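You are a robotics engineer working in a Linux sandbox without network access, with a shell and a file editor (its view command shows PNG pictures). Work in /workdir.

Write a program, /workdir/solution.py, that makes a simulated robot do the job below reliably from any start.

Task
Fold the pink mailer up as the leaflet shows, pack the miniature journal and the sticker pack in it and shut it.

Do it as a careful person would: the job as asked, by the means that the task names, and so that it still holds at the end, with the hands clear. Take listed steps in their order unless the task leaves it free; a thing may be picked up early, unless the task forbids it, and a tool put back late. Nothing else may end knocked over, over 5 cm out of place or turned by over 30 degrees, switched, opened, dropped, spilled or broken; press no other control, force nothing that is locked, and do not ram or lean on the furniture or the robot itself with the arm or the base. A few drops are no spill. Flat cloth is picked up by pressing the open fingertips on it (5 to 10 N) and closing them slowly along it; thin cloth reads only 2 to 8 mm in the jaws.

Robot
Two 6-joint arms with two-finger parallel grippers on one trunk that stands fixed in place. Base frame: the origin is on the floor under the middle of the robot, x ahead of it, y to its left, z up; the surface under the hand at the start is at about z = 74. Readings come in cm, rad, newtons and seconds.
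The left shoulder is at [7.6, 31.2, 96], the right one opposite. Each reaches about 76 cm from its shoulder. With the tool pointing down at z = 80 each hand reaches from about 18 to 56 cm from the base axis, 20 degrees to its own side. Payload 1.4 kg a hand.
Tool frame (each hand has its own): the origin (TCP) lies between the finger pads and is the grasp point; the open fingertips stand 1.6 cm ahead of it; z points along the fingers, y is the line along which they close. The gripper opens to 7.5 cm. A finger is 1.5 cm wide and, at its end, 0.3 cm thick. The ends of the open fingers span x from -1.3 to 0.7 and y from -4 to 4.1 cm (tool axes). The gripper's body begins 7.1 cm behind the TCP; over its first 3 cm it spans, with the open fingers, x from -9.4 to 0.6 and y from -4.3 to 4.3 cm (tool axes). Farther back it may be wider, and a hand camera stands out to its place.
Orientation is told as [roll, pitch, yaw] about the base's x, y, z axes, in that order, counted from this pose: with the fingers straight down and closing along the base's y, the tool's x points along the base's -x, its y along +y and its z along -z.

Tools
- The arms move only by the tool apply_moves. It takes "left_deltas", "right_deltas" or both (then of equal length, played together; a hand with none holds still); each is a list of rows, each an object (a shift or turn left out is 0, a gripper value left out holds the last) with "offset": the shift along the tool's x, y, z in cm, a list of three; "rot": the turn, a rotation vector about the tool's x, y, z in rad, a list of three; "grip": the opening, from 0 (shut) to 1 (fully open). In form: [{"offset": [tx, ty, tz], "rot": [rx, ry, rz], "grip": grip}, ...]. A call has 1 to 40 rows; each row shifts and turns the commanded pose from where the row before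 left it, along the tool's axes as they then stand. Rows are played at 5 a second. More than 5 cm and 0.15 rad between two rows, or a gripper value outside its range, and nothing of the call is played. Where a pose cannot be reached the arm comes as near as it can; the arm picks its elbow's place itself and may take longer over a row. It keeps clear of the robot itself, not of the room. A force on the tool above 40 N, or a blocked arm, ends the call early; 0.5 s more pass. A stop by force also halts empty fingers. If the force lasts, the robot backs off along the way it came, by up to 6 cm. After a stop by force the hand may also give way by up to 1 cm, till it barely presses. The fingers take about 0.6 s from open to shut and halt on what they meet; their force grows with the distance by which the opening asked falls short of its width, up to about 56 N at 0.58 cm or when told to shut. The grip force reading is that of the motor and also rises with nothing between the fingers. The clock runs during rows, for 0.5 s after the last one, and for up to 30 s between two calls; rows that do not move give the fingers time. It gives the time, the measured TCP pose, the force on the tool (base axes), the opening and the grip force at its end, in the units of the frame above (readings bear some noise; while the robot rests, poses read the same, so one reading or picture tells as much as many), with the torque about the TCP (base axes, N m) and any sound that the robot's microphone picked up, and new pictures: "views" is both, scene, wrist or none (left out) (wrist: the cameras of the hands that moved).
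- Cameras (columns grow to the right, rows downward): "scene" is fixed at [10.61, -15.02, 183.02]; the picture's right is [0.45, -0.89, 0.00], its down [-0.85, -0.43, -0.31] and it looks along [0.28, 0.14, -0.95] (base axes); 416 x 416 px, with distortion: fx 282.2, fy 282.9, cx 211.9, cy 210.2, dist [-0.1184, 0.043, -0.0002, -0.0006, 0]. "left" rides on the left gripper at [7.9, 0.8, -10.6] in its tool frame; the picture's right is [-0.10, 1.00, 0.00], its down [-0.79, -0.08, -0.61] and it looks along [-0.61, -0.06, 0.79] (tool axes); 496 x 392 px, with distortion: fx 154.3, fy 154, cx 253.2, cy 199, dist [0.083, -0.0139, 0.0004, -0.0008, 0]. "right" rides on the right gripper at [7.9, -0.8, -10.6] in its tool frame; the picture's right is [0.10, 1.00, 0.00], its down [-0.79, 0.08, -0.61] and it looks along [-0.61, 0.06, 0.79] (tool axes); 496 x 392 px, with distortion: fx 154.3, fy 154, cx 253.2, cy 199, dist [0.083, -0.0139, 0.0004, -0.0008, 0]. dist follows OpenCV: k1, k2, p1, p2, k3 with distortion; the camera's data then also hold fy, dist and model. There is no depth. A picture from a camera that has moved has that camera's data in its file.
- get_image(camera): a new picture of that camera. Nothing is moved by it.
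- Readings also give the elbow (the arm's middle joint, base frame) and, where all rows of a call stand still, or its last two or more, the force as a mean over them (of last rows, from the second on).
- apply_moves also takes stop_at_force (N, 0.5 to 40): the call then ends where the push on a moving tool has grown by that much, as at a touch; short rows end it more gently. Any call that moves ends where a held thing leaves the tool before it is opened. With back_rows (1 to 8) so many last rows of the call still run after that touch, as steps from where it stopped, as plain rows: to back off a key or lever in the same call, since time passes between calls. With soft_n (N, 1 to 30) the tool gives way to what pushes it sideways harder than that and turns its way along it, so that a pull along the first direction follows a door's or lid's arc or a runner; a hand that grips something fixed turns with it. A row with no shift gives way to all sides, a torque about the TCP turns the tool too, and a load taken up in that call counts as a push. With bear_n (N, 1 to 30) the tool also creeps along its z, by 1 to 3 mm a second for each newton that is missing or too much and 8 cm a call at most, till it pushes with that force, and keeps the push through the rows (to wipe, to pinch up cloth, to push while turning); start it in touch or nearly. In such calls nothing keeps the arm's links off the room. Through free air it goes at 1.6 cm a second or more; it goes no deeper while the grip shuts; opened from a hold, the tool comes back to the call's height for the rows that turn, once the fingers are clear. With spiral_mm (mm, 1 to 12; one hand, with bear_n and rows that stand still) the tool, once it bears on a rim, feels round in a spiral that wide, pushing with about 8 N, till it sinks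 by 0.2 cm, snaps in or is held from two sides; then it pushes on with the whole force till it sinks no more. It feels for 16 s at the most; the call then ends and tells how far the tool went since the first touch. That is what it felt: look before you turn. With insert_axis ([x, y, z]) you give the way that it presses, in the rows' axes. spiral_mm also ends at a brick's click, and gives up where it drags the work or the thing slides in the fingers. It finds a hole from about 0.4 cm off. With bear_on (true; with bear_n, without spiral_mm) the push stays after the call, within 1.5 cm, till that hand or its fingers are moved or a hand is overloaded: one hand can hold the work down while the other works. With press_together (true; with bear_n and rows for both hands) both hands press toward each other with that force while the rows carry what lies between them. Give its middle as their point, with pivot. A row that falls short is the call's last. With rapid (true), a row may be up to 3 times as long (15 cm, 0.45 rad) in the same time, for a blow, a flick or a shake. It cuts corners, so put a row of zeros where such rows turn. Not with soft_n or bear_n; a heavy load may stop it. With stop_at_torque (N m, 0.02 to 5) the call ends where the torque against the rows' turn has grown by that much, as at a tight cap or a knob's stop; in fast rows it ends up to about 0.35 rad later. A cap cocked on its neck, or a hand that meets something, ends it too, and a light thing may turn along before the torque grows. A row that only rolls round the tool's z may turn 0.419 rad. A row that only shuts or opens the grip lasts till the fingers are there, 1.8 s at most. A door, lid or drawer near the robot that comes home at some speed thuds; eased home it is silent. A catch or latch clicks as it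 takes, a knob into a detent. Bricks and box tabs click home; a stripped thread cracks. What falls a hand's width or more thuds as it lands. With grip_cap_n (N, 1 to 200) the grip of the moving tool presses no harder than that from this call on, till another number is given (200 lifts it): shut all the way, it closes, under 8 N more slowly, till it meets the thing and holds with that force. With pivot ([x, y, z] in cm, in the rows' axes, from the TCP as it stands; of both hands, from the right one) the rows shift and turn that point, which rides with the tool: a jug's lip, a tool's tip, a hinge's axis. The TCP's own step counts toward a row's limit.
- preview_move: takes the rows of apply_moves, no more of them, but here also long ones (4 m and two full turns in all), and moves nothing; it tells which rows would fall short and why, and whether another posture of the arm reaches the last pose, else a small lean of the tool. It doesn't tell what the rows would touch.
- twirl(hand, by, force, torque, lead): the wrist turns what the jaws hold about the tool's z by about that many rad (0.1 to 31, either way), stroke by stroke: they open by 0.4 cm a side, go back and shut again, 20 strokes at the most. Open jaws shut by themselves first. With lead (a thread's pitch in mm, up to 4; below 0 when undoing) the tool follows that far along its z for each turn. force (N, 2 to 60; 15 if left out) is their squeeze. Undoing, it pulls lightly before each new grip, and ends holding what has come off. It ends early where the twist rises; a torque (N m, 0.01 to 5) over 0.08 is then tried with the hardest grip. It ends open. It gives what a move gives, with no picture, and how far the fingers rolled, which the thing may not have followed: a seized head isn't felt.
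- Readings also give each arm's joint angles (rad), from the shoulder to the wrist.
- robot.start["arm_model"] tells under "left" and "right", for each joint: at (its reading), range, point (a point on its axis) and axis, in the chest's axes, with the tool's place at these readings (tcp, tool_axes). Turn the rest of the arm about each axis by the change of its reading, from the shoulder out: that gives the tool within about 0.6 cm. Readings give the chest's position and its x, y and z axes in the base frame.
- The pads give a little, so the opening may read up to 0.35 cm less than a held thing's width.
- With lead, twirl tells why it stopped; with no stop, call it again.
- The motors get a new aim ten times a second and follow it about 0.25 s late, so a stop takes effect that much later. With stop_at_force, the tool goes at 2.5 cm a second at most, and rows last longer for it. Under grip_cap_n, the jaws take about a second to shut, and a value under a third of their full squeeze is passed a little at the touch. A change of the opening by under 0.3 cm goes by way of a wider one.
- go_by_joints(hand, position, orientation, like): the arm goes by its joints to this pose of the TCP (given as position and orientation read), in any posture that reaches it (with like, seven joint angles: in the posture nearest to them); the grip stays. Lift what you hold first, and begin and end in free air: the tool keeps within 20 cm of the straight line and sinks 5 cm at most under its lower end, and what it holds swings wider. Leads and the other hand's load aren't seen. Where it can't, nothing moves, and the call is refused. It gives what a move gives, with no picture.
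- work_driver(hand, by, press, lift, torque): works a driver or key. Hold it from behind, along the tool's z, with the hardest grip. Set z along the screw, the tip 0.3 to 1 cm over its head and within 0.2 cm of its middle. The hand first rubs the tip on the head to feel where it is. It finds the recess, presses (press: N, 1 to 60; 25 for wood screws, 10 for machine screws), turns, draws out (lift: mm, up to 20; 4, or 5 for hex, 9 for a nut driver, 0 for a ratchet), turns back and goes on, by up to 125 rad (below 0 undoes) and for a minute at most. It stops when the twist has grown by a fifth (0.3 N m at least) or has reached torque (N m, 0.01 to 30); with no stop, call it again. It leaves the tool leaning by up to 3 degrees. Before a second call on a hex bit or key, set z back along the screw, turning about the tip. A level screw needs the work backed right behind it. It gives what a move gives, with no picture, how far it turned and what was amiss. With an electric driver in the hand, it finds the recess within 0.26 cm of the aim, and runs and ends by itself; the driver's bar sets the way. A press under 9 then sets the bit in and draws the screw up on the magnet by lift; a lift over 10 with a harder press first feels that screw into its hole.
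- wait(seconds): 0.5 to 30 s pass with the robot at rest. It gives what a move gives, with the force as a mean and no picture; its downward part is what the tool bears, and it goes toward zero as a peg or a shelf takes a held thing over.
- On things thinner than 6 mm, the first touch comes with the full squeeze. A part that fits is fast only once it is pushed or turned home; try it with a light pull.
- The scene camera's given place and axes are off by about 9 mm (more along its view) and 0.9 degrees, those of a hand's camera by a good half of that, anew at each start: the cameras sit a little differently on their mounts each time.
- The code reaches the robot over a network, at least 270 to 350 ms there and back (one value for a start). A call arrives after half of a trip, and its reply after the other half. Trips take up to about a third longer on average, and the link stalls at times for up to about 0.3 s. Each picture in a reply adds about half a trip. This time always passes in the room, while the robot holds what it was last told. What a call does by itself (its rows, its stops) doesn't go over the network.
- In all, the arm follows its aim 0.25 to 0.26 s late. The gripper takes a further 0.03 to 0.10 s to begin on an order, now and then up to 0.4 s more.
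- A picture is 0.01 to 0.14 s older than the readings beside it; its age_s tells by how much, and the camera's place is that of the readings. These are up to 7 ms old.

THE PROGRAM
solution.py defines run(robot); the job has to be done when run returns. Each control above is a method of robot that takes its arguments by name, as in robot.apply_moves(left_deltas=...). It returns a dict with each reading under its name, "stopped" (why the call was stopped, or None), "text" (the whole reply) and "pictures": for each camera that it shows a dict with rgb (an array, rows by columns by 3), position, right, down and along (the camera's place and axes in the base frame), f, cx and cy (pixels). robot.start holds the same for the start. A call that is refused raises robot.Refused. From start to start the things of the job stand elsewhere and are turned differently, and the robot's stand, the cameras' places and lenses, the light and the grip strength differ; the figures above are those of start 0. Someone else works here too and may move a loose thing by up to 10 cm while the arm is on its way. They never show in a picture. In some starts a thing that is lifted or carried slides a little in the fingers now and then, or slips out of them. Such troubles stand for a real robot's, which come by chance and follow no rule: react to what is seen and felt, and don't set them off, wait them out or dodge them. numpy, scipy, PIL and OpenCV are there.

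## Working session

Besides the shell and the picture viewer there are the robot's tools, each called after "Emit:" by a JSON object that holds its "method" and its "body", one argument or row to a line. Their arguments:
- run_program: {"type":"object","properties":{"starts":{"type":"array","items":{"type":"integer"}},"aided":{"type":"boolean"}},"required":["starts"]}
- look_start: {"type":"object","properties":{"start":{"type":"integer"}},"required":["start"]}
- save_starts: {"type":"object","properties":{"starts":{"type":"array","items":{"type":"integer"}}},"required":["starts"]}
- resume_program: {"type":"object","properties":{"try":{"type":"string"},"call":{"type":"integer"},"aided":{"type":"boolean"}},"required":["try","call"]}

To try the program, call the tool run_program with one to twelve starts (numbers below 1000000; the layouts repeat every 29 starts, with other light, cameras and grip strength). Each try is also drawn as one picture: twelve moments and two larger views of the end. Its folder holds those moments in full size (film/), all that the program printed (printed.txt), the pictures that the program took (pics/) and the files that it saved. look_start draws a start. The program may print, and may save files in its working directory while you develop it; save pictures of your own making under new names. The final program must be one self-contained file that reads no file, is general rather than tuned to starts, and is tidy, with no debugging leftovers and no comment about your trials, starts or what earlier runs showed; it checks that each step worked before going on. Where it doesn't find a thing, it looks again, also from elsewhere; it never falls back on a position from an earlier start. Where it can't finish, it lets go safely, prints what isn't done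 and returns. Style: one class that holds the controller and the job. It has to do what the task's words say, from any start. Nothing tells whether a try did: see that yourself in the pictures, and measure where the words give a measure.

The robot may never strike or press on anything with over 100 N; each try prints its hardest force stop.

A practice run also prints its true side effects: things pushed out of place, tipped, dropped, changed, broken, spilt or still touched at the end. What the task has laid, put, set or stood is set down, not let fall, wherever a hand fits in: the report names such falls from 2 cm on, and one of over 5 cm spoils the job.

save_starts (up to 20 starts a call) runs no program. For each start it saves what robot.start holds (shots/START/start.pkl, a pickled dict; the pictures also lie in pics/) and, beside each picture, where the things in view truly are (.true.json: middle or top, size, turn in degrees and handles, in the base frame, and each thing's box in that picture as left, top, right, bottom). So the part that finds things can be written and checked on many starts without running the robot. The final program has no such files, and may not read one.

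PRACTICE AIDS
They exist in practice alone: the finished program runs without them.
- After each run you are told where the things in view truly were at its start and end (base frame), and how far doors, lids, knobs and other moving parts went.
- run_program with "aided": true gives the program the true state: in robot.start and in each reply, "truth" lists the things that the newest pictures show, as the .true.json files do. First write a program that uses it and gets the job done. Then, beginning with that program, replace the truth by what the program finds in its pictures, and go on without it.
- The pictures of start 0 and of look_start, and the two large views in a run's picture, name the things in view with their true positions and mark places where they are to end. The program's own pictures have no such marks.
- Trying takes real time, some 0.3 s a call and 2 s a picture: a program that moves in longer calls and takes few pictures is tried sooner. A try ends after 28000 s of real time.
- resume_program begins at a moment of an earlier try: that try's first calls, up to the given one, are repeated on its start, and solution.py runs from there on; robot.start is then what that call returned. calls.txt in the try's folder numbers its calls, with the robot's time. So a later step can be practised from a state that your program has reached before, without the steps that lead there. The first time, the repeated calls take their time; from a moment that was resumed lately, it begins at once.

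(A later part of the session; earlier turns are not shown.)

View /workdir/dev/final_check.jpg

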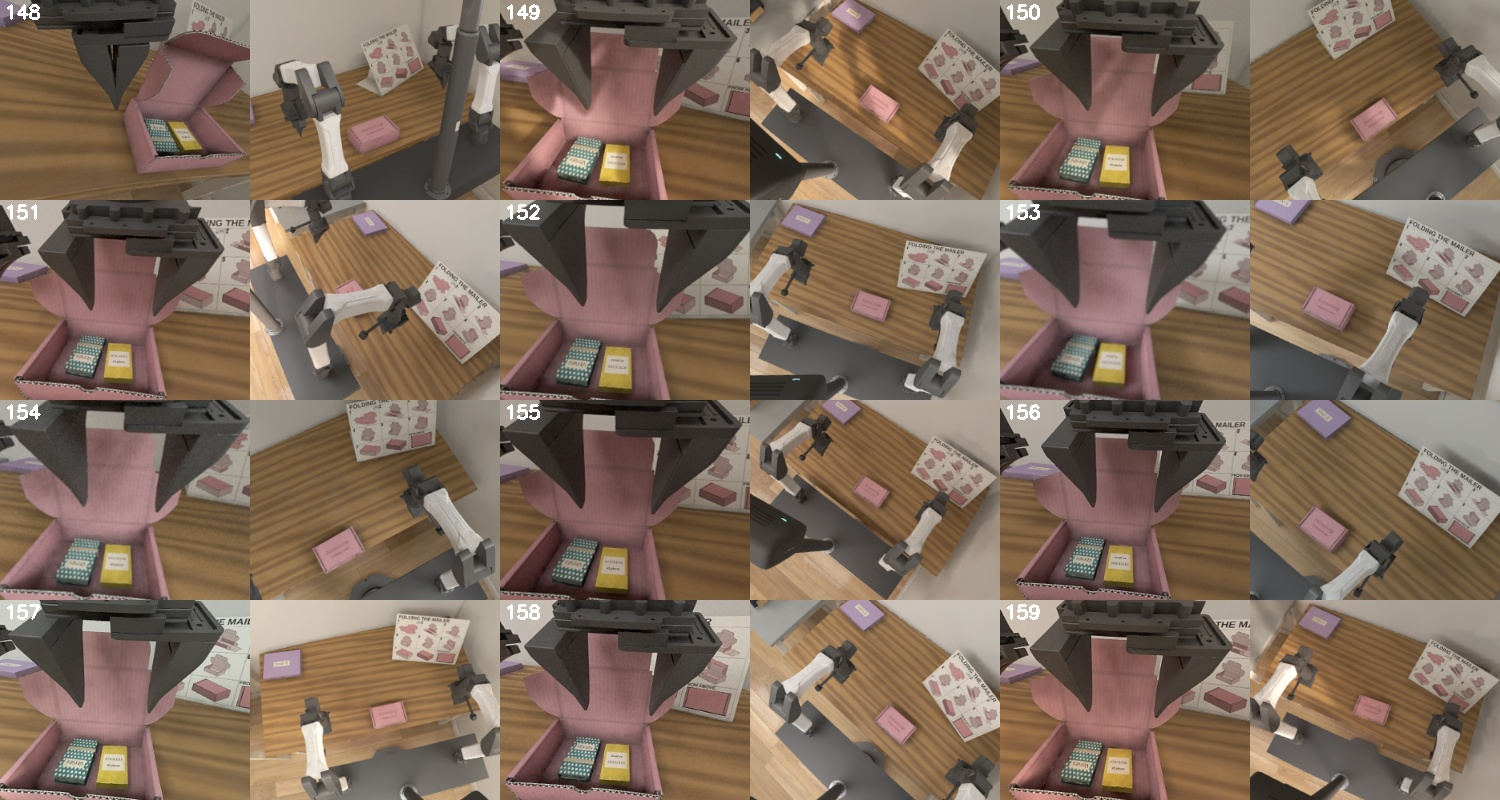

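View /workdir/runs/119_start152/film.png

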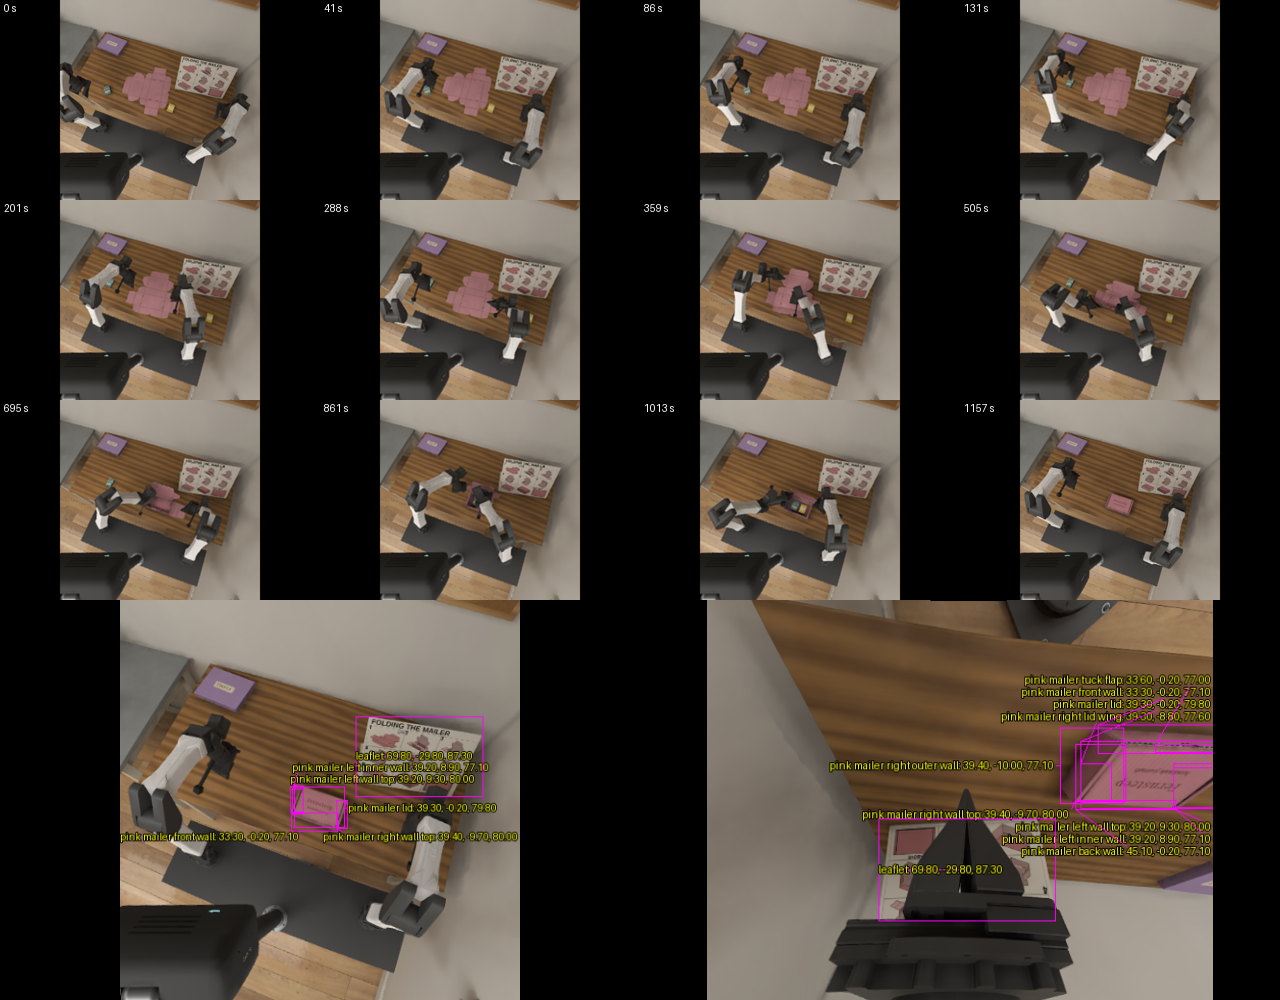

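```bash
cd /workdir; python3 -m py_compile solution.py && echo compiles; grep -nE "^(import|from) " solution.py; grep -nE "open\(|pickle|imwrite|imread|truth|/workdir|TODO|debug" solution.py || echo "no file access or debugging leftovers"; grep -n "print(" solution.py; tail -3 solution.py; cmp solution.py runs/119_start159/solution.py && echo "same as last batch"
```

```text
compiles
12:import re
13:from collections import namedtuple
14:from contextlib import suppress
16:import cv2
17:import numpy as np
18:from scipy.optimize import least_squares
19:from scipy.spatial.transform import Rotation
no file access or debugging leftovers
283:            print("Not done: " + "; ".join(step[0] for step in steps) + ".")
285:            print("The mailer is folded, packed and shut.")
294:                print(f"Trouble: {trouble}.")

def run(robot):
    MailerPacker(robot).do_job()
same as last batch
```

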